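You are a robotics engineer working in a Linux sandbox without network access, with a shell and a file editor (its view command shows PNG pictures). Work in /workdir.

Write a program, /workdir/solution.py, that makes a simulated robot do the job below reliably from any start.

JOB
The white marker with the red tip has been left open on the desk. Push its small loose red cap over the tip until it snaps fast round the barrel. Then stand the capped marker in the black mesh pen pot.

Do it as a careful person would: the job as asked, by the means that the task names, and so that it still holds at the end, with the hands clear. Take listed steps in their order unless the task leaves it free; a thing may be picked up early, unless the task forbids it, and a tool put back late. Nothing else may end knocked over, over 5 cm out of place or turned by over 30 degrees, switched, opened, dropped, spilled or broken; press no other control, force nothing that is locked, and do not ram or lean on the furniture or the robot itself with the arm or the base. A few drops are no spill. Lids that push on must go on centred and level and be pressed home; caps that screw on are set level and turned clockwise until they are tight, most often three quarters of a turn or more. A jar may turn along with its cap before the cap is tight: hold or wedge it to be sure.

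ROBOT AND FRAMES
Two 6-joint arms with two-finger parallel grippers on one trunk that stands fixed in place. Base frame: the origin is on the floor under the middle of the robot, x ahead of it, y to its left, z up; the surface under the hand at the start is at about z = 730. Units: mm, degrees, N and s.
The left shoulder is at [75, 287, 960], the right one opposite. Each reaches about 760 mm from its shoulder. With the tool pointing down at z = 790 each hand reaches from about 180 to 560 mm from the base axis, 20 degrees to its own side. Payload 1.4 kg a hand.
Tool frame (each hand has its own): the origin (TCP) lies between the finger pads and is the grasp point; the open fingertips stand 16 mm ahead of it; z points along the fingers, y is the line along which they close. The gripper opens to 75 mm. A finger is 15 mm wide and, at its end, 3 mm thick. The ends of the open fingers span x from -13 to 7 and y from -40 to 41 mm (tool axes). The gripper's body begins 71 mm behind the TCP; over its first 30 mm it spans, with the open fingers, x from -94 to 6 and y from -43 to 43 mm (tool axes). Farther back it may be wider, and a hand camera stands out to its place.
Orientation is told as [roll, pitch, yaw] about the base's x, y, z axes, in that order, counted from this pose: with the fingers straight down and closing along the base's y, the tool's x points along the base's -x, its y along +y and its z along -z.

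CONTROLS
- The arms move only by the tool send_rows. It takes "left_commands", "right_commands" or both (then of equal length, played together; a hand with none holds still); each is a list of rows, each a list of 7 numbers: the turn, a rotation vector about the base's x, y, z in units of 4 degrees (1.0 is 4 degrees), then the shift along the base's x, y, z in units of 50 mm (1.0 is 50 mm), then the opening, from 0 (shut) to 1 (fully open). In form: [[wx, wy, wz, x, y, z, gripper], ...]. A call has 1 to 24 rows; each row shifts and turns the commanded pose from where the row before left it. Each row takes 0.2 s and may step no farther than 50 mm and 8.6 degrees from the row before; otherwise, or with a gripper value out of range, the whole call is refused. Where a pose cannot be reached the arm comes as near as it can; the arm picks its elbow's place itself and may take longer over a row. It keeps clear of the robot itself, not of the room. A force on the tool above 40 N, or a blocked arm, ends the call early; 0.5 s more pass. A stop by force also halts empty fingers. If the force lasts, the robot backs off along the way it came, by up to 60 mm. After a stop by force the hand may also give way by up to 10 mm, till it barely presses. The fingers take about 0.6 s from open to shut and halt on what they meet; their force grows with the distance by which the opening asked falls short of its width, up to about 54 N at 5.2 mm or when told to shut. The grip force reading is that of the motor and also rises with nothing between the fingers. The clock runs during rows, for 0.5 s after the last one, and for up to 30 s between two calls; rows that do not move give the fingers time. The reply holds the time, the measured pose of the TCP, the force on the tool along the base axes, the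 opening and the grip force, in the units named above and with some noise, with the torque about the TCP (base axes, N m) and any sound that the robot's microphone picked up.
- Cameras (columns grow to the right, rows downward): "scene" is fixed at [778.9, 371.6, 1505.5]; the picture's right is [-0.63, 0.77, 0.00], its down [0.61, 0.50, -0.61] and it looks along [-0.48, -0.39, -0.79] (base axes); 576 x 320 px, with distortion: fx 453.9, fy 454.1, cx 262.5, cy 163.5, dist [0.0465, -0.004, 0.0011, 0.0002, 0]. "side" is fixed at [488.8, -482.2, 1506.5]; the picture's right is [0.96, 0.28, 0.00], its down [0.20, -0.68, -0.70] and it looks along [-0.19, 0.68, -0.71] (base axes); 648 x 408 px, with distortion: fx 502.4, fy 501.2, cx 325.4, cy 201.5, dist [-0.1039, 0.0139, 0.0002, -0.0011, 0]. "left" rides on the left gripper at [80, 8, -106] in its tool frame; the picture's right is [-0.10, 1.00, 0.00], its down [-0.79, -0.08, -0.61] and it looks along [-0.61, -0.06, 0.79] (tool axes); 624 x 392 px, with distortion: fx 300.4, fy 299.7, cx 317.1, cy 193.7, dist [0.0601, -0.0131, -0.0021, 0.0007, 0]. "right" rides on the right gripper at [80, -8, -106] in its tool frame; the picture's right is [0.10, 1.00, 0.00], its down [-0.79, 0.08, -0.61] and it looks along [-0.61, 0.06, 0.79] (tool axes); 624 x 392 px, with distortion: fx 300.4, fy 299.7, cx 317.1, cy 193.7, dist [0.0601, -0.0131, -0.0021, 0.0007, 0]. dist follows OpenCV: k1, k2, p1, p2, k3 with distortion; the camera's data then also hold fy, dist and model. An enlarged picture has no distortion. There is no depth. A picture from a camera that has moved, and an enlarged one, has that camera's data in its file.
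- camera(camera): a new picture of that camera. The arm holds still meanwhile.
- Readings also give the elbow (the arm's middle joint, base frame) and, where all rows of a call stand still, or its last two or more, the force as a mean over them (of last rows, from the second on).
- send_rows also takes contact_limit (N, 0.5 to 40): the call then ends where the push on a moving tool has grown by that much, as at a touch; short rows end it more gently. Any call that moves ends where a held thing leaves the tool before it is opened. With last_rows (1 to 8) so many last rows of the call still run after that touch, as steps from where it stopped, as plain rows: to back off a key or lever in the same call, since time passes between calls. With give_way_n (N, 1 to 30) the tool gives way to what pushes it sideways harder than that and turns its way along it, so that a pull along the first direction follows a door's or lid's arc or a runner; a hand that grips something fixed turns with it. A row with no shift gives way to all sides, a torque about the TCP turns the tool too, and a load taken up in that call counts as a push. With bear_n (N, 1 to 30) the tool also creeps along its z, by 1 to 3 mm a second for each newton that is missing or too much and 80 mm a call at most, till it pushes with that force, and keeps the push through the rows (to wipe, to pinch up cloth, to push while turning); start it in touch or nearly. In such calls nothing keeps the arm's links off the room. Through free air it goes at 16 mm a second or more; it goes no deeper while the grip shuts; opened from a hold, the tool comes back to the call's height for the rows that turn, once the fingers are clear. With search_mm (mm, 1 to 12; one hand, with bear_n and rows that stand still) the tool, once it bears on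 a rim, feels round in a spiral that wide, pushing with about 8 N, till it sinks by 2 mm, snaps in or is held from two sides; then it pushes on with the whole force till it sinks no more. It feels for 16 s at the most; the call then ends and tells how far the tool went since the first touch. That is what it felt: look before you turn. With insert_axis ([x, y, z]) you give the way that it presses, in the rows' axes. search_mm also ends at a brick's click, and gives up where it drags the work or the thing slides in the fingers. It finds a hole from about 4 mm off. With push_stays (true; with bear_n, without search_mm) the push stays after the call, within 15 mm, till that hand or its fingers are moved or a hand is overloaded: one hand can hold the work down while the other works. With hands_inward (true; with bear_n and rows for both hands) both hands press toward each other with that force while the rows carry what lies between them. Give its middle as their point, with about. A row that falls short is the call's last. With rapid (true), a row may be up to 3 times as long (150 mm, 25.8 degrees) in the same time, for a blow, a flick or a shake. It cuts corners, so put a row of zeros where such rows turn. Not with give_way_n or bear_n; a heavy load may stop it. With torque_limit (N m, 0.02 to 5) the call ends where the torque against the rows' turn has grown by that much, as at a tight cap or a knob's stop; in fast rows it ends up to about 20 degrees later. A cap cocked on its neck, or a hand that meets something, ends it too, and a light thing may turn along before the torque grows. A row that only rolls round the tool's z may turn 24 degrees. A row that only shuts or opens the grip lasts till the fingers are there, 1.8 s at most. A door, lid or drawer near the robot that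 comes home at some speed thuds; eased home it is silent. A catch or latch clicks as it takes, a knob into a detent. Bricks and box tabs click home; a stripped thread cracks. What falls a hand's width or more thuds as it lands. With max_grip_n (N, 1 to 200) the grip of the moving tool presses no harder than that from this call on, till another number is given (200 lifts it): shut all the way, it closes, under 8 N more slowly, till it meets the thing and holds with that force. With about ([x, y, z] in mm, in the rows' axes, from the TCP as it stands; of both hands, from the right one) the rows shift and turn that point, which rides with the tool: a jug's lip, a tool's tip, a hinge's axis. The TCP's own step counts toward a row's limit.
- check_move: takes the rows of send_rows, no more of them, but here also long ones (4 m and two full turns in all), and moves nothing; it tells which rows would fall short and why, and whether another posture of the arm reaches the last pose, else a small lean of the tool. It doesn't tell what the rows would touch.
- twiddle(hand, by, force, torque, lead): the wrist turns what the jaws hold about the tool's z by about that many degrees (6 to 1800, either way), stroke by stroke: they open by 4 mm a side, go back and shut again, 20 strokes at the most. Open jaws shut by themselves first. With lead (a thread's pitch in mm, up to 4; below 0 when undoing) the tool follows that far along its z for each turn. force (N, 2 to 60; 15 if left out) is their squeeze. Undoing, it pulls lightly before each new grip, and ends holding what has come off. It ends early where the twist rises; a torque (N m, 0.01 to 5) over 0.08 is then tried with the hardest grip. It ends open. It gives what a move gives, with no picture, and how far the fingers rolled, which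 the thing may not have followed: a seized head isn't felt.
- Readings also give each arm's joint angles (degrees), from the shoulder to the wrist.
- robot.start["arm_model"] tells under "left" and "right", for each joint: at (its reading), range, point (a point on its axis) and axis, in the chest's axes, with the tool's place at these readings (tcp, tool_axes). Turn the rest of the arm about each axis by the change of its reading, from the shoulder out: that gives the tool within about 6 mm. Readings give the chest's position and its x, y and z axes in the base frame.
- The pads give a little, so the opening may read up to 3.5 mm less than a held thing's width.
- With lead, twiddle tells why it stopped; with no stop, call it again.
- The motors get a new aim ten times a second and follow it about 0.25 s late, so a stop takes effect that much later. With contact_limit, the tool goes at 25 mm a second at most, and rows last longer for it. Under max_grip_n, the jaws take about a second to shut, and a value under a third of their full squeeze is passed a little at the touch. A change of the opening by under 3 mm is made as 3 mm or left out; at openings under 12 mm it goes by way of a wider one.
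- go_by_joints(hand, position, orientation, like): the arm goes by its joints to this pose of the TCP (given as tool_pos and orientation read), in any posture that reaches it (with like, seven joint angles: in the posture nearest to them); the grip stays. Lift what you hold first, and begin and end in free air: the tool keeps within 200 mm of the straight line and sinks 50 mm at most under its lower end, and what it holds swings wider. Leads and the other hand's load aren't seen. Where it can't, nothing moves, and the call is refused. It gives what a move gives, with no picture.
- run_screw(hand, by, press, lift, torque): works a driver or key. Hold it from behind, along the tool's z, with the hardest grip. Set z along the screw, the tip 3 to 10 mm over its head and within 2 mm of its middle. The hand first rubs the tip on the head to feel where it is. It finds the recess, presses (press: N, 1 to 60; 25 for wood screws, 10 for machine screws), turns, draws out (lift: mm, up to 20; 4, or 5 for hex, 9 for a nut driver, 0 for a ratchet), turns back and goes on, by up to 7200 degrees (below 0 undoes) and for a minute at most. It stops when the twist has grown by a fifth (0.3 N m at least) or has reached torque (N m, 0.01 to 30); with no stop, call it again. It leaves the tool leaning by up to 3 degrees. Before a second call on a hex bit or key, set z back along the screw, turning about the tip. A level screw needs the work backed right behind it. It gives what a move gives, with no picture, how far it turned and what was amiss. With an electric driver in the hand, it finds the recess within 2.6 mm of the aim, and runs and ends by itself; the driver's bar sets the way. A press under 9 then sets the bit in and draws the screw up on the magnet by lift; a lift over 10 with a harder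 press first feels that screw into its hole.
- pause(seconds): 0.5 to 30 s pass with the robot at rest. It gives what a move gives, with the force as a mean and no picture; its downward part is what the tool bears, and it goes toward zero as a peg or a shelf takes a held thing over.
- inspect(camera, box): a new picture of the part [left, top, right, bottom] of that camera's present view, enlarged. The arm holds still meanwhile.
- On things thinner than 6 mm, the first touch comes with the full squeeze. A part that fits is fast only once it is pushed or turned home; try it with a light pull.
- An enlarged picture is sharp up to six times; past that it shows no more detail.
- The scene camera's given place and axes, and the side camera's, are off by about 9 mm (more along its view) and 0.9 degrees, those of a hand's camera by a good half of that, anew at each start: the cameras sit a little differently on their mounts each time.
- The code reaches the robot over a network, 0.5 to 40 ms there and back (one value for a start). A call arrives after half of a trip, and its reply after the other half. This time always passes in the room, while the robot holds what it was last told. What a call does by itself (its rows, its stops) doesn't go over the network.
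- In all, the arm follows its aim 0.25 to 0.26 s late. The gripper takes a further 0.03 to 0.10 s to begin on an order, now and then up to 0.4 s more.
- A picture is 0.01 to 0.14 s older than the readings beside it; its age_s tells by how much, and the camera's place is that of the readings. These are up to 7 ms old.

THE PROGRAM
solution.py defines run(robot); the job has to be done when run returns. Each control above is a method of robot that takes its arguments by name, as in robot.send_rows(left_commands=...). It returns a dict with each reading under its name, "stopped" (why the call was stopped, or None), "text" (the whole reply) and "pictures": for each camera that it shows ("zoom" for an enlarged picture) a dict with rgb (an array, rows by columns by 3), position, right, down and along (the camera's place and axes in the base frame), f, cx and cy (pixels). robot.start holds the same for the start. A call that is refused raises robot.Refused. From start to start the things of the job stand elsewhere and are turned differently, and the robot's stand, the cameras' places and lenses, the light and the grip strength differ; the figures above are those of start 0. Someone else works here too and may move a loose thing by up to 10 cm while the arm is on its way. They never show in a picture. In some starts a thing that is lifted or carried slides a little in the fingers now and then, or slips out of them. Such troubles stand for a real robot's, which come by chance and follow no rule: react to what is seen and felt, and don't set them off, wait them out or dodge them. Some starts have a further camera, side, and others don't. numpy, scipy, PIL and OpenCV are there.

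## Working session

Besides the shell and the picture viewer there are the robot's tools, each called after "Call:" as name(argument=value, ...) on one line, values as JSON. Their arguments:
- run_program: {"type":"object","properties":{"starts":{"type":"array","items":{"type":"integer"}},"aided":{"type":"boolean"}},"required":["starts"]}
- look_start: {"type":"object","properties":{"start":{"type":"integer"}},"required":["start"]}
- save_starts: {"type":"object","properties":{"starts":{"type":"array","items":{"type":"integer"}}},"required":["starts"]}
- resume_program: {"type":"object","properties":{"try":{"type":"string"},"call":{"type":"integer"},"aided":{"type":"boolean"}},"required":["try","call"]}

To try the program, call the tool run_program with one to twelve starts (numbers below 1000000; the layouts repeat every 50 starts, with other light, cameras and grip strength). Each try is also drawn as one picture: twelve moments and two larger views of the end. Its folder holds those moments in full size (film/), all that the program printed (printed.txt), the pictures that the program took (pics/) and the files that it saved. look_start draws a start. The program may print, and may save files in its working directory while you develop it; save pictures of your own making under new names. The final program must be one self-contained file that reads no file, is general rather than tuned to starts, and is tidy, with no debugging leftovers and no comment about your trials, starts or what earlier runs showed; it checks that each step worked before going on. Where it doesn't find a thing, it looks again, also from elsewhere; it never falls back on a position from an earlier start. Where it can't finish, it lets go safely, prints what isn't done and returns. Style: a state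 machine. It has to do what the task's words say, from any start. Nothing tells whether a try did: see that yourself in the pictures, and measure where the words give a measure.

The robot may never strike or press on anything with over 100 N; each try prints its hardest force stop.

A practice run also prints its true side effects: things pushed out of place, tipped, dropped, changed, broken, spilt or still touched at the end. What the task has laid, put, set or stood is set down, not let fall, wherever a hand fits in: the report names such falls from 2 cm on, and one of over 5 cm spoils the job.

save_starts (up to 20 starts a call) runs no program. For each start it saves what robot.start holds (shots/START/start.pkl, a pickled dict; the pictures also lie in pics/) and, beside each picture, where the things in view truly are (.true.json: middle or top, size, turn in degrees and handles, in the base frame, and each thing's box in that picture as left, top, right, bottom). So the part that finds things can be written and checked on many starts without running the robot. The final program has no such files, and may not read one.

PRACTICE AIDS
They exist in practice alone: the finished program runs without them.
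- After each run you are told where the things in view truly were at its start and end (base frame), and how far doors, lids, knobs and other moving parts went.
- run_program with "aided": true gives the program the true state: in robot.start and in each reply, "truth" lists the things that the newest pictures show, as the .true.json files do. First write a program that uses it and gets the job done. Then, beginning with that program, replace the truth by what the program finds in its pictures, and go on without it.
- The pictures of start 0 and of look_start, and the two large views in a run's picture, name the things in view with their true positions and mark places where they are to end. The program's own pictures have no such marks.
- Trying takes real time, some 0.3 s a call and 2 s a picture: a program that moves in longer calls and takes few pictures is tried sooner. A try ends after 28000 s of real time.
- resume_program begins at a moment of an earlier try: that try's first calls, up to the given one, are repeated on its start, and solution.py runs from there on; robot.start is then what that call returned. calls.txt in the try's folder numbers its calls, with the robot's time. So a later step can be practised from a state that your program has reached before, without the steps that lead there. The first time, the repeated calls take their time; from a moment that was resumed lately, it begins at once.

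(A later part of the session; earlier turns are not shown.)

```bash
cd /workdir && sed -n 860,1270p solution.py
```

```text
        self.arms = {"left": self.left, "right": self.right}
        self.lenses = robot.start["pictures"]
        self.fixed = [name for name in self.lenses if name not in self.arms]
        self.sounds = ""

    def other(self, arm):
        return self.right if arm is self.left else self.left

    def take_in(self, reply):
        self.sounds += str(reply.get("heard", ""))
        lost = []
        for arm in self.arms.values():
            arm.read(reply)
            if arm.load and arm.gap < 12:
                lost.append(arm.load.shape.name)
                arm.load = None
        if lost:
            raise Setback(f"the {lost[0]} slipped out of the fingers")
        if reply["stopped"]:
            raise Blocked(reply["stopped"])

    def play(self, paths):
        """Step each arm's command through its list of poses, the first being where it starts from."""
        rows = {arm.name + "_commands": [[*(turn_of(b[:3, :3] @ a[:3, :3].T) / 4).tolist(),
                                          *((b - a)[:3, 3] / 50).tolist(), arm.opening]
                                         for a, b in zip(poses, poses[1:])] for arm, poses in paths.items()}
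        for first in range(0, max(map(len, rows.values())), 24):
            self.take_in(self.robot.send_rows(**{key: part[first:first + 24] for key, part in rows.items()}))

    def follow(self, arm, poses):
        lead_in = straight(arm.pose, poses[0], 30.0)[:-1]
        self.play({arm: [arm.pose, *lead_in, *poses]})
        if distance(arm.pose, poses[-1]) > 40:
            arm.missed.append(poses[-1])
            raise Blocked(f"the {arm.name} arm fell short of its aim")

    def move(self, arm, goal, pace=18.0, within=None, corrections=4):
        """Go straight to a pose; with within, go on correcting until the reading is that near."""
        self.follow(arm, straight(arm.pose, goal, pace))
        for gain in (1.0, 0.7, 0.6, 0.6)[:corrections if within else 0]:
            before, miss = arm.pose, distance(arm.pose, goal)
            if miss < within and twist(arm.pose, goal) < max(within, 0.8):
                break
            self.follow(arm, straight(arm.pose, between(arm.pose, goal, gain), pace))
            if miss > 10 and distance(arm.pose, before) < 0.25 * gain * miss:
                raise Blocked(f"something holds the {arm.name} hand up")

    def rise(self, arm, level=CLEAR):
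        """Lift the hand straight up until all of it is above the things on the desk."""
        if arm.lowest(arm.pose) < level - 6:
            self.move(arm, arm.lifted(arm.pose, level), within=7.0)

    def make_way(self, arm, poses):
        """Move a hand aside until it is clear of the other hand's poses."""
        swept = np.vstack([self.other(arm).balls(p) for p in poses])
        if room_between(arm.balls(arm.pose), swept) > 25:
            return
        aside = arm.lifted(arm.pose)
        while room_between(arm.balls(aside), swept) < 45:
            aside = shifted(aside, Y_AXIS * arm.side * 15)
        if arm.ease(aside) < 5:
            aside = arm.reaching(np.array([380.0, 300.0 * arm.side, 900.0]))
        self.rise(arm)
        self.follow(arm, arm.route(aside))

    def travel(self, arm, goal, then=(), within=None):
        """Go to a pose over the things on the desk, with the other hand clear of it and of later poses."""
        route = arm.route(goal)
        self.make_way(self.other(arm), [*route, goal, *then])
        self.rise(arm)
        self.follow(arm, arm.route(goal))
        if within or distance(route[-1], goal) > 1:
            self.move(arm, goal, within=within)

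    def grip(self, arm, gap):
        arm.opening = gap / 75
        self.play({arm: [arm.pose, arm.pose]})

    def view(self, name, picture):
        arm = self.arms.get(name)
        if arm is None:
            return View(picture, camera_pose(picture))
        view = View(picture, arm.pose @ arm.camera)
        view.mask_fingers(arm.pose, arm.gap)
        return view

    def look(self, name):
        return self.view(name, self.robot.camera(camera=name)["pictures"][name])

    def look_closely(self, name, points, margin):
        """An enlarged view of some points with a margin (mm) round them; None when they are out of sight."""
        lens, arm = self.lenses[name], self.arms.get(name)
        local = place(inverse(arm.pose @ arm.camera if arm else camera_pose(lens)), np.atleast_2d(points))
        if local[:, 2].min() < 30:
            return None
        size = np.array(lens["rgb"].shape[1::-1], float)
        pixels = local[:, :2] / local[:, 2:] * lens["f"] + (lens["cx"], lens["cy"])
        margin *= lens["f"] / local[:, 2].mean()
        low, high = np.maximum(pixels.min(0) - margin, 0), np.minimum(pixels.max(0) + margin, size)
        if (high - low).min() < 8:
            return None
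        half = size / 2 * np.clip(((high - low) / size).max(), 1 / 6, 1)
        centre = np.clip((low + high) / 2, half, size - half)
        box = np.rint([*(centre - half), *(centre + half)]).astype(int).tolist()
        return self.view(name, self.robot.inspect(camera=name, box=box)["pictures"]["zoom"])

    def calibrate(self, arm, picture):
        """Find where the hand's camera truly sits, from a picture of its open fingers."""
        camera, fit = camera_in_hand(View(picture, arm.nominal_camera), arm.gap)
        if fit > 0.6:
            arm.camera, arm.calibrated = camera, True


# ---------------------------------------------------------------- planning

DIP = 6.5                         # how far the fingertips reach below a lying thing's axis
OPENING = 40.0                    # gap of the fingers round a thing they do not hold
MOST_LEAN = 38.0                  # of the fingers, with their tips at the desk
RUN_UP = 110.0                    # how far from the marker's shoulder the cap starts


@dataclass(frozen=True, eq=False)
class Grip:
    """A way to take a thing that rests on the desk."""
    station: float                # where the pads meet it, along its axis
    side: np.ndarray              # level direction from the thing to the hand's camera
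    lean: float                   # how far the fingers point away from that side
    appeal: float = 1.0           # how well it suits the next step

    def tool(self, body):
        sin, cos = math.sin(math.radians(self.lean)), math.cos(math.radians(self.lean))
        if body.standing:
            up = body.axis * np.sign(body.axis[2])
            side, depth = unit(across(self.side, up)), 0.0
        else:
            up, side = unit(across(UP, body.axis)), body.axis * np.sign(body.axis @ self.side)
            depth = (((FINGER[:, 0] - PAD[0]) * sin + FINGER[:, 2] * cos).max() - DIP) / cos
        axes = frame(-up * cos - side * sin, np.cross(side, up))
        return pose(body.at(self.station) - axes @ (PAD[0], 0, depth), axes)

    def hover(self, body, height):
        """The tool above its grip, drawn back as far as the camera needs to see the thing well."""
        tool = shifted(self.tool(body), UP * height)
        off_centre = place(inverse(tool), body.middle)[0] - 10
        return shifted(tool, unit(across(self.side, UP)) * max(0.0, off_centre) * height / 120)


def comfort(arm, tool, pot):
    """Room of a tool pose to the joints' limits, the beam, the desk and the pot: 1 is ample, below 0 too little."""
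    ease = arm.ease(tool)
    if ease < 5:
        return (ease - 5) / 15 - 3 * (ease < 0)
    hand, links = hand_balls(tool), arm.link_balls(tool)
    rooms = [1.0, (ease - 5) / 15, room_to_beam(hand) / 25, (room_to_desk(links) - 50) / 25]
    if pot is not None:
        rooms.append((room_to_pot(np.vstack([hand, links]), pot) - 10) / 30)
    return min(rooms) - sum(distance(tool, other) < 70 and twist(tool, other) < 8 for other in arm.missed)


def working_grips(body):
    """The grips from which the job can go on, the preferred ones first."""
    if body.standing:
        if body.shape is not CAP or body.axis[2] < 0:
            return []
        clip = angle_about(UP, X_AXIS, body.pose[:3, 0])
        return [Grip(30, heading(clip + half + off), lean)
                for off in (0, -15, 15, -30, 30, -90, 90) for lean in (20, 30, 10) for half in (0, 180)]
    if body.shape is MARKER:
        leans = {0: 1.0, -10: 1.0, 10: 0.9, -20: 0.9, -30: 0.8, 15: 0.5}
        return [Grip(-15.5, body.axis, lean, appeal) for lean, appeal in leans.items()]
    if body.shape is CAPPED:
        leans = {-20: 1.0, -30: 0.9, -10: 0.6, 0: 0.3}
        return [Grip(25, -body.axis, lean, appeal) for lean, appeal in leans.items()]
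    return [Grip(26, -body.axis, lean) for lean in (-35, -30)]


def handling_grips(body, leans=(0, 15, -15, 30, -30)):
    """Grips that are good enough to move a thing elsewhere."""
    if body.standing and body.shape is CAP:
        return [Grip(20 + 10 * body.axis[2], heading(a), 25) for a in range(0, 360, 20)]
    if body.standing:
        leans = {-52: 1.0, 52: 0.7, -35: 0.5, 35: 0.4}
        return [Grip(-15, heading(a), lean, appeal) for lean, appeal in leans.items() for a in range(0, 360, 15)]
    station = {MARKER: -35, CAP: 20, CAPPED: -27}[body.shape]
    return [Grip(station, body.axis * end, lean) for lean in leans for end in (1, -1)]


def best_grip(arm, body, grips, pot):
    """The most comfortable of some grips, as (comfort, grip)."""
    def rate(grip):
        return grip.appeal * min(comfort(arm, grip.tool(body), pot), comfort(arm, grip.hover(body, 120), pot))
    return max(((rate(grip), grip) for grip in grips), key=lambda entry: entry[0], default=(-1.0, None))


def lifting(arm, home, pot):
    """Where a hand lifts a marker to: up, and in from the desk's near edge as far as the pot and its reach allow."""
    top = arm.lifted(arm.pose)
    for inward in np.arange(min(110.0, home.centre[0] + 100 - arm.held().centre[0]), 0, -15):
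        goal = shifted(top, X_AXIS * inward)
        way = [between(arm.pose, goal, share) for share in np.linspace(0.2, 1, 9)]
        if all(comfort(arm, tool, pot) > 0.3 and room_to_pot(arm.load.moved(tool).balls, pot) > 25 for tool in way):
            return goal
    return top


def meeting(left, right, home, pot, shunned):
    """Tool poses of both hands with the cap home on the marker, where the cameras look from two sides."""
    def ways(arm, spot, push, axis):
        for roll in range(0, 360, 15):
            tool = pose(spot, turn(axis * roll) @ frame(axis, UP)) @ inverse(arm.load.pose)
            rating = comfort(arm, tool, pot)
            if rating > 0 and arm is right:
                rating = min(rating, comfort(arm, shifted(tool, axis * RUN_UP), pot))
            if rating > 0 and arm.lowest(tool) > DESK + 80:
                pressed = arm.pressing(tool, spot, axis * push)
                rating = min(rating, (arm.ease(pressed) - 3) / 10)
                eye = unit(across(place(tool, arm.camera[:3, 3]) - spot, axis))
                if rating > 0:
                    yield rating, tool, eye, arm.balls(tool), arm.balls(pressed)

    best = (0.0, None, None)
    for offset in ((50, -15, 125), (50, -15, 150), (0, -40, 150), (60, -70, 170)):
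        spot = np.append(home[:2], DESK) + offset
        for azimuth, elevation in itertools.product(range(165, 300, 15), (30, 15, 45)):
            axis = heading(azimuth, elevation)
            lefts = list(ways(left, spot, 15.0, axis))
            appeal = 0.4 ** sum(angle_between(axis, other) < 25 for other in shunned)
            for a, b in itertools.product(lefts, ways(right, spot, -15.0, axis) if lefts else ()):
                rating = appeal * min(a[0], b[0]) * (1 - (a[2] @ b[2]) ** 2)
                if rating > best[0]:
                    rating *= min(1.0, (room_between(a[3], b[3]) - 10) / 20, (room_between(a[4], b[4]) + 20) / 25)
                    best = max(best, (rating, a[1], b[1]), key=lambda entry: entry[0])
        if best[0] > 0.75:
            break
    return best[1:]


def standing_off(tool, axis):
    """The right tool's pose for a first look at the tip; aside, too, if the cap points out of the camera's view."""
    aside = across(-tool[:3, 2], axis)
    return shifted(tool, axis * 75 + aside * 200 * max(0.0, np.linalg.norm(aside) - 0.5))


def holding(load, centre, axis, closing):
    """The tool pose that gives a load's centre and axis, with the fingers closing along a direction."""
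    axes = frame(axis, closing) @ frame(load.axis, Y_AXIS).T
    return pose(centre - axes @ load.centre, axes)


def leaning_less(load, tool):
    """Two tool poses that set a load down as the given one would, but leave the hand room above the desk.

    If the load is then tilted, the first puts its low end on the desk and the second swivels it flat between the pads.
    """
    lean = angle_about(tool[:3, 1], -UP, tool[:3, 2])
    last = swing(place(tool, PAD), turn(tool[:3, 1] * (np.clip(lean, -MOST_LEAN, MOST_LEAN) - lean))) @ tool
    points = place(load.pose, load.shape.points())
    low = points[place(last, points)[:, 2].argmin()]
    return shifted(last, place(tool, low) - place(last, low)), last


def laying(arm, taker, home, height, pot):
    """The tool pose that lays a load where a thing first was, so that it is then easy to take in a working grip.

    What is round may roll, so it goes as far in from the desk's near edge as that thing reached.
    """
    def option(inward, away, azimuth):
        spot = home.centre + across(home.axis, UP) * math.copysign(inward, home.axis[0])
        spot = np.append(spot[:2] + unit(spot[:2] - pot[:2]) * away, height)
        tool = holding(arm.load, spot, heading(azimuth), heading(azimuth - math.copysign(90, arm.load.axis[0])))
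        laid = arm.load.moved(tool)
        rating = min(comfort(arm, leaning_less(arm.load, tool)[1], pot), comfort(arm, shifted(tool, UP * 110), pot),
                     (room_to_pot(laid.balls, pot) - 15) / 20)
        if rating > 0:
            rating = min(rating, max(0.0, best_grip(taker, laid, working_grips(laid), pot)[0]))
        return rating * (1 + (spot[0] - home.centre[0]) / 150 - away / 600 - laid.axis[0] / 20), tool

    options = itertools.product((0, 30, 55), (0, 30), range(0, 360, 5))
    return max((option(*triple) for triple in options), key=lambda entry: entry[0])[1]


def standing_in(arm, pot):
    """The tool pose that stands the held marker on the pot's floor."""
    def option(slant, swerve):
        azimuth = arm.bearing(pot) + swerve
        axis = heading(azimuth, 90 - slant)
        centre = pot + UP * (POT_FLOOR + 35) + axis * ((BARREL_LENGTH + CAP_LENGTH) / 2 - 35)
        tool = holding(arm.load, centre, axis, heading(azimuth + 90))
        rating = min(comfort(arm, shifted(tool, UP * lift), None) for lift in (0, POT_HEIGHT + 30))
        rating = min(rating, room_to_desk(hand_balls(tool)) / 40)
        return rating - abs(slant) / 40 - abs(arm.solve(tool)[4] - 90) / 100, tool

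    options = itertools.product((0, 5, -5, 10, -10), (0, 10, -10, 20, -20, 30, -30, 45, -45))
    rating, tool = max((option(*pair) for pair in options), key=lambda entry: entry[0])
    if rating < -0.4:
        raise Missing("the pot is out of reach")
    return tool


def viewpoint(arm, pot, reach, height, swerve, pan, pitch):
    """The tool pose whose camera is at a reach and height from the pot and looks past it by pan and pitch."""
    azimuth = arm.bearing(pot) + swerve
    eye = pot + UP * height - heading(azimuth) * reach
    along = heading(azimuth + pan, pitch - math.degrees(math.atan2(height - POT_HEIGHT / 2, reach)))
    return pose(eye, frame(along, UP)) @ inverse(arm.camera)


def peeking(arm, pot, upright, shunned):
    """A tool pose, turned little from the upright one, whose camera sees the pot beside the held marker."""
    def option(reach, height, pan):
        tool = viewpoint(arm, pot, reach, height, -pan, pan, 14)
        rating = min(comfort(arm, tool, None), (arm.lowest(tool) - CLEAR + 15) / 10)
        tried = sum(distance(tool, other) < 50 for other in shunned)
        return rating - twist(tool, upright) / 100 - reach / 1000 - pan / 200 - 0.3 * tried, tool

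    options = itertools.product((170, 210, 250, 290, 340), (260, 290, 320), (22, -22))
    return max((option(*triple) for triple in options), key=lambda entry: entry[0])[1]


def watching(arm, pot, clear_of, shunned):
    """A tool pose, clear of some balls, whose camera sees the pot between the fingers."""
    def option(reach, height, swerve):
        tool = viewpoint(arm, pot, reach, height, swerve, 0, 8)
        rating = min(comfort(arm, tool, None), (arm.lowest(tool) - CLEAR) / 10,
                     (room_between(arm.balls(tool), clear_of) - 25) / 25)
        tried = sum(distance(tool, other) < 80 for other in shunned)
        return rating - reach / 1000 - abs(height / reach - 0.9) - abs(swerve - 15) / 300 - 0.5 * tried, tool

    options = itertools.product((280, 340, 400, 470, 550), (280, 330, 380, 430), (15, 0, 30, -15))
    return max((option(*triple) for triple in options), key=lambda entry: entry[0])[1]


# ----------------------------------------------------------------- finding

class Scout:
    """Finds and measures things through the cameras."""
    LOOKOUTS = ((290, 130, 1000), (400, 250, 980), (240, 330, 1020))

    def __init__(self, rig):
        self.rig = rig

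    def search(self, shape, views):
        """A shape resting on the desk, from plain views and close looks at the likeliest spots; or None."""
        if shape is POT:
            return self.search_pot(views)
        leads = [(guesses(view, shape, spot, 8)[0][0], name, spot)
                 for name, view in views.items() for spot in red_spots(view)]
        for match, name, spot in sorted(leads, key=lambda lead: -lead[0])[:8]:
            view = self.rig.look_closely(name, spot, 45 if shape is CAP else 90) if match > 0.35 else None
            body = view and recognise(view, shape, spot)
            if body:
                return body
        return None

    def search_pot(self, views, near=None):
        """The pot, anywhere or near a place; or None."""
        leads = [(match, name, spot) for name, view in views.items()
                 for error in ((0, -18, 18, -36, 36) if name in self.rig.arms else (0,))
                 for match, spot in pot_spots(view, DESK + error)
                 if near is None or np.linalg.norm(spot - near) < 160]
        for match, name, spot in sorted(leads, key=lambda lead: -lead[0])[:4]:
            pot = Body(POT, pose(spot, np.eye(3)), (25.0, 3.0))
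            view = self.rig.look_closely(name, place(pot.pose, POT.points()), 30)
            if view:
                pot = settle_pot(view, pot)
                if pot.fit > 0.55 and abs(pot.at(0)[2] - DESK) < 55 and angle_between(pot.axis, UP) < 12:
                    return pot
        return None

    def sight_pot(self, name, near):
        return self.search_pot({name: self.rig.look(name)}, near)

    def sight_over_pot(self, pots, marker):
        """How far the end of the hanging marker is from its reckoned place over the pot.

        pots tells how cameras that have not moved since saw the pot; the marker is given from the pot's mouth.
        """
        normal, pull = 0.05 * np.eye(3), np.zeros(3)
        for name, pot in pots.items():
            hanging = marker.shifted(pot.at(POT_HEIGHT))
            view = self.rig.look_closely(name, np.vstack([place(pot.pose, POT.points()), hanging.at(0)]), 20)
            if name == "right" and not (view and has_stayed(view, pot)):
                raise Setback("the pot has moved")
            if view:
                match, side, shift = barrel_offset(view, hanging)
                if match > 0.62:
                    normal, pull = normal + np.outer(side, side), pull + side * shift
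        return np.linalg.solve(normal, pull)

    def find(self, shape):
        """Search through all cameras as they stand, then with the empty hands at other places."""
        rig = self.rig
        for lookout in (None, *self.LOOKOUTS):
            for arm in rig.arms.values():
                if lookout and not arm.load:
                    rig.travel(arm, arm.reaching(np.array(lookout) * (1, arm.side, 1)))
            body = self.search(shape, {name: rig.look(name) for name in rig.lenses})
            if body:
                return body
        raise Missing(f"the {shape.name} is nowhere to be seen")

    def sight(self, arm, body, reach):
        """Where a thing is, from a close view of where it is thought to be; None if it is not there."""
        points = np.vstack([place(body.pose, body.shape.points(RED)), body.at(0 if body.shape is CAP else -20)])
        view = self.rig.look_closely(arm.name, points, reach + 10)
        if view is None:
            return None
        candidates = [body.shifted(0.0, (reach / 2, 3.0))]
        for room in (reach / 4, reach / 2, reach):
            slid = candidates[0].shifted(0.0)
            slide(view, slid, room)
```

```bash
cd /workdir && sed -n 1270,1690p solution.py
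```

```text
            slide(view, slid, room)
            if all(distance(slid.pose, other.pose) > 1 for other in candidates):
                candidates.append(slid)
        seen = max((settle_on(view, guess) for guess in candidates), key=lambda guess: guess.merit)
        return seen if seen.fit > 0.6 and angle_between(seen.axis, body.axis) < 15 else None

    def check_load(self, arm):
        """Measure anew how a held thing sits in the fingers."""
        held = arm.held()
        view = self.rig.look_closely(arm.name, place(held.pose, held.shape.points(RED)), 25)
        seen = settle_held(view, held, arm.pose)
        if seen.fit > 0.6:
            arm.load = seen.moved(inverse(arm.pose))

    def sight_joint(self, marker):
        """The held marker and cap, as the right arm reckons, from the cameras of both hands; or None."""
        rig, left, right = self.rig, self.rig.left, self.rig.right
        own, cap = left.held((3.0, 2.0)), right.held()
        near = rig.look_closely("right", np.vstack([marker.at(-25), cap.at(CAP_LENGTH)]), 20)
        far = rig.look_closely("left", np.vstack([own.at(-15), own.at(55)]), 20)
        if near is None or far is None:
            return None
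        track([far], [own])
        left.load = own.moved(inverse(left.pose))
        track([near], [marker, cap])
        tries = []
        for error in (0, -6, 6, -12, 12, -18, 18, -24, 24):
            pair = [marker.shifted(unit(marker.middle - near.eye) * error), cap.shifted(0.0)]
            views = [near, far.seen_from(pair[0].pose @ inverse(own.pose) @ far.camera)]
            views[1].mask_fingers(right.pose, right.gap)
            track(views, pair)
            pair[1] = with_best_clip(views[1], pair[1])
            track(views, pair, (6, 4, 3, 2, 2))
            tries.append((min(body.fit for body in pair), pair))
            if tries[-1][0] > 0.8:
                break
        fit, pair = max(tries, key=lambda entry: entry[0])
        return pair if fit > 0.5 else None

    def stands_in_pot(self, name, near):
        """Whether a camera shows the pot with the cap above its rim, upright or leaning."""
        pot = self.sight_pot(name, near)
        if pot is None:
            return False
        upright = shifted(pot.pose, pot.axis * (POT_FLOOR + BARREL_LENGTH))
        view = self.rig.look_closely(name, place(upright, CAP.middle), 70)
        if view is None:
            return False
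        leanings = [np.zeros(3), *(heading(a) * lean for a in range(0, 360, 45) for lean in (14, 28))]
        caps = [Body(CAP, swing(pot.at(35), turn(lean)) @ upright, (10.0, 6.0)) for lean in leanings]
        matches = [slide(view, cap, 25) for cap in caps]
        cap = max((settle_on(view, caps[k]) for k in np.argsort(matches)[-4:]), key=lambda cap: cap.fit)
        offset = place(inverse(pot.pose), cap.middle)
        return cap.fit > 0.8 and np.hypot(*offset[:2]) < 55 and 100 < offset[2] < 130


# --------------------------------------------------------------------- job

class Job:
    """The job as a state machine: each state is a method that returns the next state."""
    MOST_SETBACKS = 14

    def __init__(self, robot):
        self.rig = Rig(robot)
        self.scout = Scout(self.rig)
        self.left, self.right = self.rig.left, self.rig.right
        self.leads = {}           # where things on the desk were last seen, by shape
        self.pot = None           # the middle of the pot's foot, as last seen
        self.pot_known = False
        self.homes = {}           # the things as they were first seen, on patches of the desk that are free
        self.skew = np.eye(4)     # from the left arm's reckoning to the right arm's
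        self.engaged = None       # the marker's axis, while the cap is held at the tip or on it
        self.capped = False
        self.stand = None         # the left tool's pose with the marker on the pot's floor
        self.peek = None          # its pose for looking at the pot, while the marker may be in there
        self.tried_axes, self.tried_lookouts = [], []
        self.setbacks = 0
        self.trouble = ""

    def run(self):
        state = self.survey
        while state:
            try:
                state = state()
            except (Setback, self.rig.robot.Refused) as setback:
                self.trouble = str(setback)
                self.setbacks += 5 if isinstance(setback, Missing) else 1
                state = self.recover

    # ---- states that steer

    def survey(self):
        rig = self.rig
        pictures = rig.robot.start["pictures"]
        for arm in rig.arms.values():
            rig.calibrate(arm, pictures[arm.name])
        views = {name: rig.view(name, picture) for name, picture in pictures.items()}
        self.leads = {shape: self.scout.search(shape, views) for shape in (MARKER, CAP, POT)}
        return self.choose

    def choose(self):
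        """The next step, from what is done and what the hands hold."""
        if not self.pot_known:
            self.pot, self.pot_known = np.append(self.locate(POT).at(0)[:2], DESK), True
        if any(arm.load and not arm.ready for arm in self.rig.arms.values()):
            return self.turn_round
        if not self.capped:
            if not self.right.load:
                return self.take_cap
            return self.line_up if self.left.load else self.take_marker
        if self.left.load:
            return self.carry_to_pot
        return self.take_capped if self.peek is None else self.check_pot

    def recover(self):
        if self.setbacks > self.MOST_SETBACKS:
            return self.give_up
        self.draw_back()
        return self.choose

    def give_up(self):
        """Put down what is held, and tell what is left to do."""
        for step in (self.draw_back, lambda: self.put_back(self.right), lambda: self.put_back(self.left)):
            try:
                step()
            except (Setback, self.rig.robot.Refused) as setback:
                print(f"A hand could not be cleared: {setback}")
        undone = "" if self.capped else "the cap is not on the marker, and "
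        print(f"Not done: {undone}the marker does not stand in the pot ({self.trouble}).")

    def draw_back(self):
        """Draw the hands apart and up; an empty one far enough to clear a marker that stands on its end."""
        rig = self.rig
        for arm in rig.arms.values():
            if not arm.load:
                rig.grip(arm, OPENING)
        if self.engaged is not None:
            axis, self.engaged = self.engaged, None
            rig.move(self.right, shifted(self.right.pose, axis * 65), pace=8.0)
        for arm in rig.arms.values():
            rig.rise(arm, CLEAR if arm.load else CLEAR + 40)

    # ---- taking and laying down

    def take_cap(self):
        return self.fetch(self.right, CAP)

    def take_marker(self):
        return self.fetch(self.left, MARKER)

    def take_capped(self):
        return self.fetch(self.left, CAPPED)

    def turn_round(self):
        """Lay a load down so that it can be taken in a working grip."""
        for arm in self.rig.arms.values():
            if arm.load and not arm.ready:
                self.lay_down(arm)
        return self.choose

    def locate(self, shape):
        body = self.leads.pop(shape, None) or self.scout.find(shape)
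        self.homes.setdefault(shape, body)
        return body

    def tell_ends(self, cap):
        """A lying cap as the right camera shows it from one end, which tells its mouth from its top."""
        rig, right = self.rig, self.right
        grip = best_grip(right, cap, handling_grips(cap, leans=(30, 15, 5)), self.pot)[1]
        rig.travel(right, right.within_limits(grip.hover(cap, 70)))
        cap = self.scout.search(CAP, {"right": rig.look("right")})
        if cap is None:
            raise Setback("the cap is no longer where it was seen")
        return cap

    def fetch(self, arm, shape):
        """Take a thing in a working grip; if it lies awkwardly for that, first move it."""
        body = self.locate(shape)
        if shape is CAP and not body.standing:
            body = self.tell_ends(body)
        rating, grip = best_grip(arm, body, working_grips(body), self.pot)
        if rating > 0:
            self.take(arm, body, grip, ready=True)
            if shape is not CAPPED:
                self.check_grip(arm)
            return self.choose
        for helper in (arm, self.rig.other(arm)):
            rating, grip = best_grip(helper, body, handling_grips(body), self.pot)
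            if rating > 0:
                self.put_back(helper)
                self.take(helper, body, grip, ready=False)
                self.setbacks += 1
                return self.choose
        raise Missing(f"the {shape.name} lies where no hand can take it")

    def take(self, arm, body, grip, ready):
        """Take a thing from the desk, looking at it anew at every stage of the way down."""
        rig = self.rig
        arm.opening = OPENING / 75
        rig.travel(arm, grip.hover(body, 120), then=[grip.hover(body, 60), grip.tool(body)])
        if not arm.calibrated:
            rig.calibrate(arm, rig.look(arm.name).picture)
        for height, reach in ((120, 45), (60, 20), (20, 12), (6, 8), (6, 6), (6, 6)):
            if height < 120:
                rig.move(arm, grip.hover(body, height), within=None if height > 30 else 1.5)
            seen = self.scout.sight(arm, body, reach)
            if seen is None:
                raise Setback(f"the {body.shape.name} is no longer where it was seen")
            body = seen
            rig.make_way(rig.other(arm), [grip.hover(body, 60), grip.tool(body)])
            if height < 10 and distance(arm.pose, grip.hover(body, height)) < 2.5:
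                break
        rig.move(arm, grip.tool(body), pace=6.0, within=2.0, corrections=3)
        rig.grip(arm, 0)
        if not 14 < arm.gap < 24:
            raise Setback(f"the fingers missed the {body.shape.name}")
        load = body.moved(inverse(arm.pose))
        arm.load = arm.taken = load.shifted(-Y_AXIS * load.at(grip.station)[1])
        arm.source, arm.ready = arm.pose, ready
        top = arm.lifted(arm.pose) if body.shape is CAP else lifting(arm, self.homes[MARKER], self.pot)
        rig.make_way(rig.other(arm), [top])
        rig.move(arm, top, within=7.0)

    def check_grip(self, arm):
        """Measure a held part anew; if it has slid far in the fingers, put it back to be taken again."""
        self.scout.check_load(arm)
        if arm.has_slid():
            name = arm.load.shape.name
            self.draw_back()
            self.put_back(arm)
            raise Setback(f"the {name} slid in the fingers")

    def set_down(self, arm, tool):
        """Lower a load until the desk bears it, and let go."""
        rig = self.rig
        first, last = leaning_less(arm.load, tool)
        rig.travel(arm, shifted(first, UP * 55), then=[first, last])
        with contextlib.suppress(Blocked):
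            rig.move(arm, shifted(first, UP * 10), within=2.5)
            rig.move(arm, shifted(last, -UP * 3), pace=5.0)
        self.leads[arm.load.shape], arm.load = arm.load.moved(arm.pose @ inverse(last) @ tool), None
        rig.grip(arm, OPENING)
        rig.rise(arm)

    def put_back(self, arm):
        """Free a hand: stand a cap where it stood, and lay anything else down."""
        if not arm.load:
            return
        rested = arm.taken.moved(arm.source)
        if rested.standing and rested.shape is CAP:
            self.set_down(arm, holding(arm.load, rested.centre, rested.axis, arm.source[:3, 1]))
        else:
            self.lay_down(arm)

    def lay_down(self, arm):
        """Lay a load on a free patch of the desk, turned to suit the hand that works with it."""
        self.scout.check_load(arm)
        taker, home = (self.right, CAP) if arm.load.shape is CAP else (self.left, MARKER)
        rested = arm.taken.moved(arm.source)
        height = rested.centre[2] - (np.ptp(rested.shape.ends) / 2 - RADIUS) * rested.standing
        self.set_down(arm, laying(arm, taker, self.homes[home], height, self.pot))

    # ---- capping

    def line_up(self):
        """Bring the cap's mouth just in front of the tip."""
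        rig, left, right = self.rig, self.left, self.right
        tool_left, tool_right = meeting(left, right, self.homes[MARKER].centre, self.pot, self.tried_axes)
        if tool_left is None or len(self.tried_axes) == 3:
            self.tried_axes = []
            self.put_back(left)
            self.put_back(right)
            raise Setback("the parts would not go together as the hands held them")
        axis = left.load.moved(tool_left).axis
        self.tried_axes.append(axis)
        rig.travel(right, shifted(tool_right, axis * RUN_UP))
        rig.travel(left, tool_left, within=5.0)
        self.check_grip(left)
        self.engaged = axis
        rig.move(right, right.within_limits(standing_off(tool_right, axis)), within=4.0)
        self.check_grip(right)
        marker = self.scout.sight(right, left.held(), 30)
        if marker is None:
            raise Setback("the tip was not seen in front of the cap")
        self.skew = marker.pose @ inverse(left.held().pose)
        for gap, tolerance in ((42, 0.0), (36, 1.5), (36, 1.8), (36, 2.2), (36, 2.6), (36, 3.0)):
            self.bring_cap(gap)
            pair = self.scout.sight_joint(left.held((4.0, 4.0)).moved(self.skew))
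            if pair:
                marker, cap = pair
                right.load, self.skew = cap.moved(inverse(right.pose)), marker.pose @ inverse(left.held().pose)
                if np.hypot(*self.cap_offset()[:2]) < tolerance:
                    return self.slide_on
            elif tolerance:
                raise Setback("the tip and the cap were not seen together")
        raise Setback("the cap would not line up with the tip")

    def slide_on(self):
        for gap, corrections in ((31, 3), (25, 2), (18, 1), (10, 0), (0, 0)):
            self.bring_cap(gap, corrections)
            if self.cap_offset()[2] > gap + 8:
                raise Setback("the cap caught on the tip")
        return self.press_home

    def press_home(self):
        """Press harder until the cap snaps on, then try it with a light pull."""
        rig, left, right = self.rig, self.left, self.right
        joint, rest = left.held(), {left: left.pose, right: right.pose}

        def ramp(start, end):
            forces = [*np.linspace(start, end, 2 + int(abs(end - start) / 2)), end, end]
            rig.play({arm: [arm.pressing(tool, joint.at(0), joint.axis * force * arm.side) for force in forces]
                      for arm, tool in rest.items()})
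            return end

        rig.sounds, force = "", 0.0
        while "snap" not in rig.sounds and force < 22:
            force = ramp(force, max(7.0, force + 3))
        ramp(force, 0.0)
        seated = self.cap_offset()[2]
        ramp(0.0, -3.0)
        given = self.cap_offset()[2] - seated
        ramp(-3.0, 0.0)
        if "snap" not in rig.sounds.rpartition("pop")[2] or seated > 6 or given > 7:
            raise Setback("the cap did not snap fast")
        return self.let_go_cap

    def let_go_cap(self):
        rig, left, right = self.rig, self.left, self.right
        cap = right.held()
        clip = inverse(self.skew @ left.pose)[:3, :3] @ cap.pose[:3, 1]
        left.load = Body(CAPPED, pose(left.load.at(0), frame(left.load.axis, clip)))
        left.ready, right.load, self.capped, self.engaged = False, None, True, None
        rig.grip(right, OPENING)
        rig.move(right, shifted(right.pose, cap.axis * 70))
        return self.choose

    def cap_offset(self):
        """The cap's mouth in the marker's frame."""
        return place(inverse(self.skew @ self.left.held().pose), self.right.held().at(0))

    def bring_cap(self, gap, corrections=4):
        """Put the cap on the marker's axis, its mouth a gap from the shoulder."""
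        marker, cap = self.left.held().moved(self.skew), self.right.held()
        rotation = turn(np.degrees(np.cross(cap.axis, marker.axis)))
        goal = swing(cap.at(0), rotation, marker.at(gap) - cap.at(0)) @ self.right.pose
        self.rig.move(self.right, goal, pace=6.0, within=1.2, corrections=corrections)

    # ---- standing it in the pot

    def carry_to_pot(self):
        """Hold the marker upright over the pot.

        The left camera measures the pot on the way but cannot see it from there, so the other
        cameras watch that the pot stays where it is and that the marker hangs over its middle.
        """
        rig, scout, left, right = self.rig, self.scout, self.left, self.right
        above = UP * (POT_HEIGHT + 18)
        scout.check_load(left)
        stand = standing_in(left, self.pot)
        self.peek = peeking(left, self.pot, stand, self.tried_lookouts)
        swept = np.vstack([left.balls(p) for p in (*left.route(self.peek), shifted(stand, above), stand)])
        watch = watching(right, self.pot, swept, self.tried_lookouts)
        self.tried_lookouts += [self.peek, watch]
        right.opening = 1.0
        rig.travel(right, watch)
        rig.travel(left, self.peek)
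        pots = {name: pot for name in ("right", "left", *rig.fixed) if (pot := scout.sight_pot(name, self.pot))}
        if "right" not in pots or "left" not in pots:
            self.pot_known = False
            raise Setback("the pot is no longer where it was seen")
        mouth = pots.pop("left").at(POT_HEIGHT)
        self.pot = np.append(mouth[:2], DESK)
        stand = standing_in(left, mouth - UP * POT_HEIGHT)
        stood = left.load.moved(stand)
        rig.travel(left, shifted(stand, above + UP * 10))
        for _ in range(4):
            scout.check_load(left)
            stand = holding(left.load, stood.centre, stood.axis, stand[:3, 1])
            rig.move(left, shifted(stand, above), pace=10.0, within=2.5)
            offset = scout.sight_over_pot(pots, left.held().shifted(-mouth))
            self.stand, stood, mouth = shifted(stand, -offset), stood.shifted(-offset), mouth - offset
            if np.linalg.norm(offset) < 8:
                return self.lower
        raise Setback("the marker would not line up with the pot")

    def lower(self):
        """Lower the marker until the pot's floor bears it, and let go."""
        rig, left = self.rig, self.left
        for height in (80, 45, 14):
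            rig.move(left, shifted(self.stand, UP * height), pace=10.0, within=4.0)
        stalls = 0
        for _ in range(9):
            before = left.pose[2, 3]
            rig.move(left, shifted(left.pose, -UP * 4), pace=5.0)
            stalls = stalls + 1 if before - left.pose[2, 3] < 1.5 else 0
            if stalls == 2:
                break
        left.load = None
        rig.grip(left, OPENING)
        rig.move(left, shifted(left.pose, UP * 20 - left.pose[:3, 2] * 75), pace=10.0)
        return self.check_pot

    def check_pot(self):
        """Take the hand away and look whether the marker stands in the pot; in doubt, also from above."""
        rig, left = self.rig, self.left
        for lookout in (self.peek, left.within_limits(viewpoint(left, self.pot, 160, 350, 0, 0, 8))):
            rig.travel(left, lookout)
            if any(self.scout.stands_in_pot(name, self.pot) for name in ("left", "right", *rig.fixed)):
                print("Done: the capped marker stands in the pot.")
                return None
        self.peek = None
        raise Setback("the marker was not seen standing in the pot")


def run(robot):
    Job(robot).run()
```

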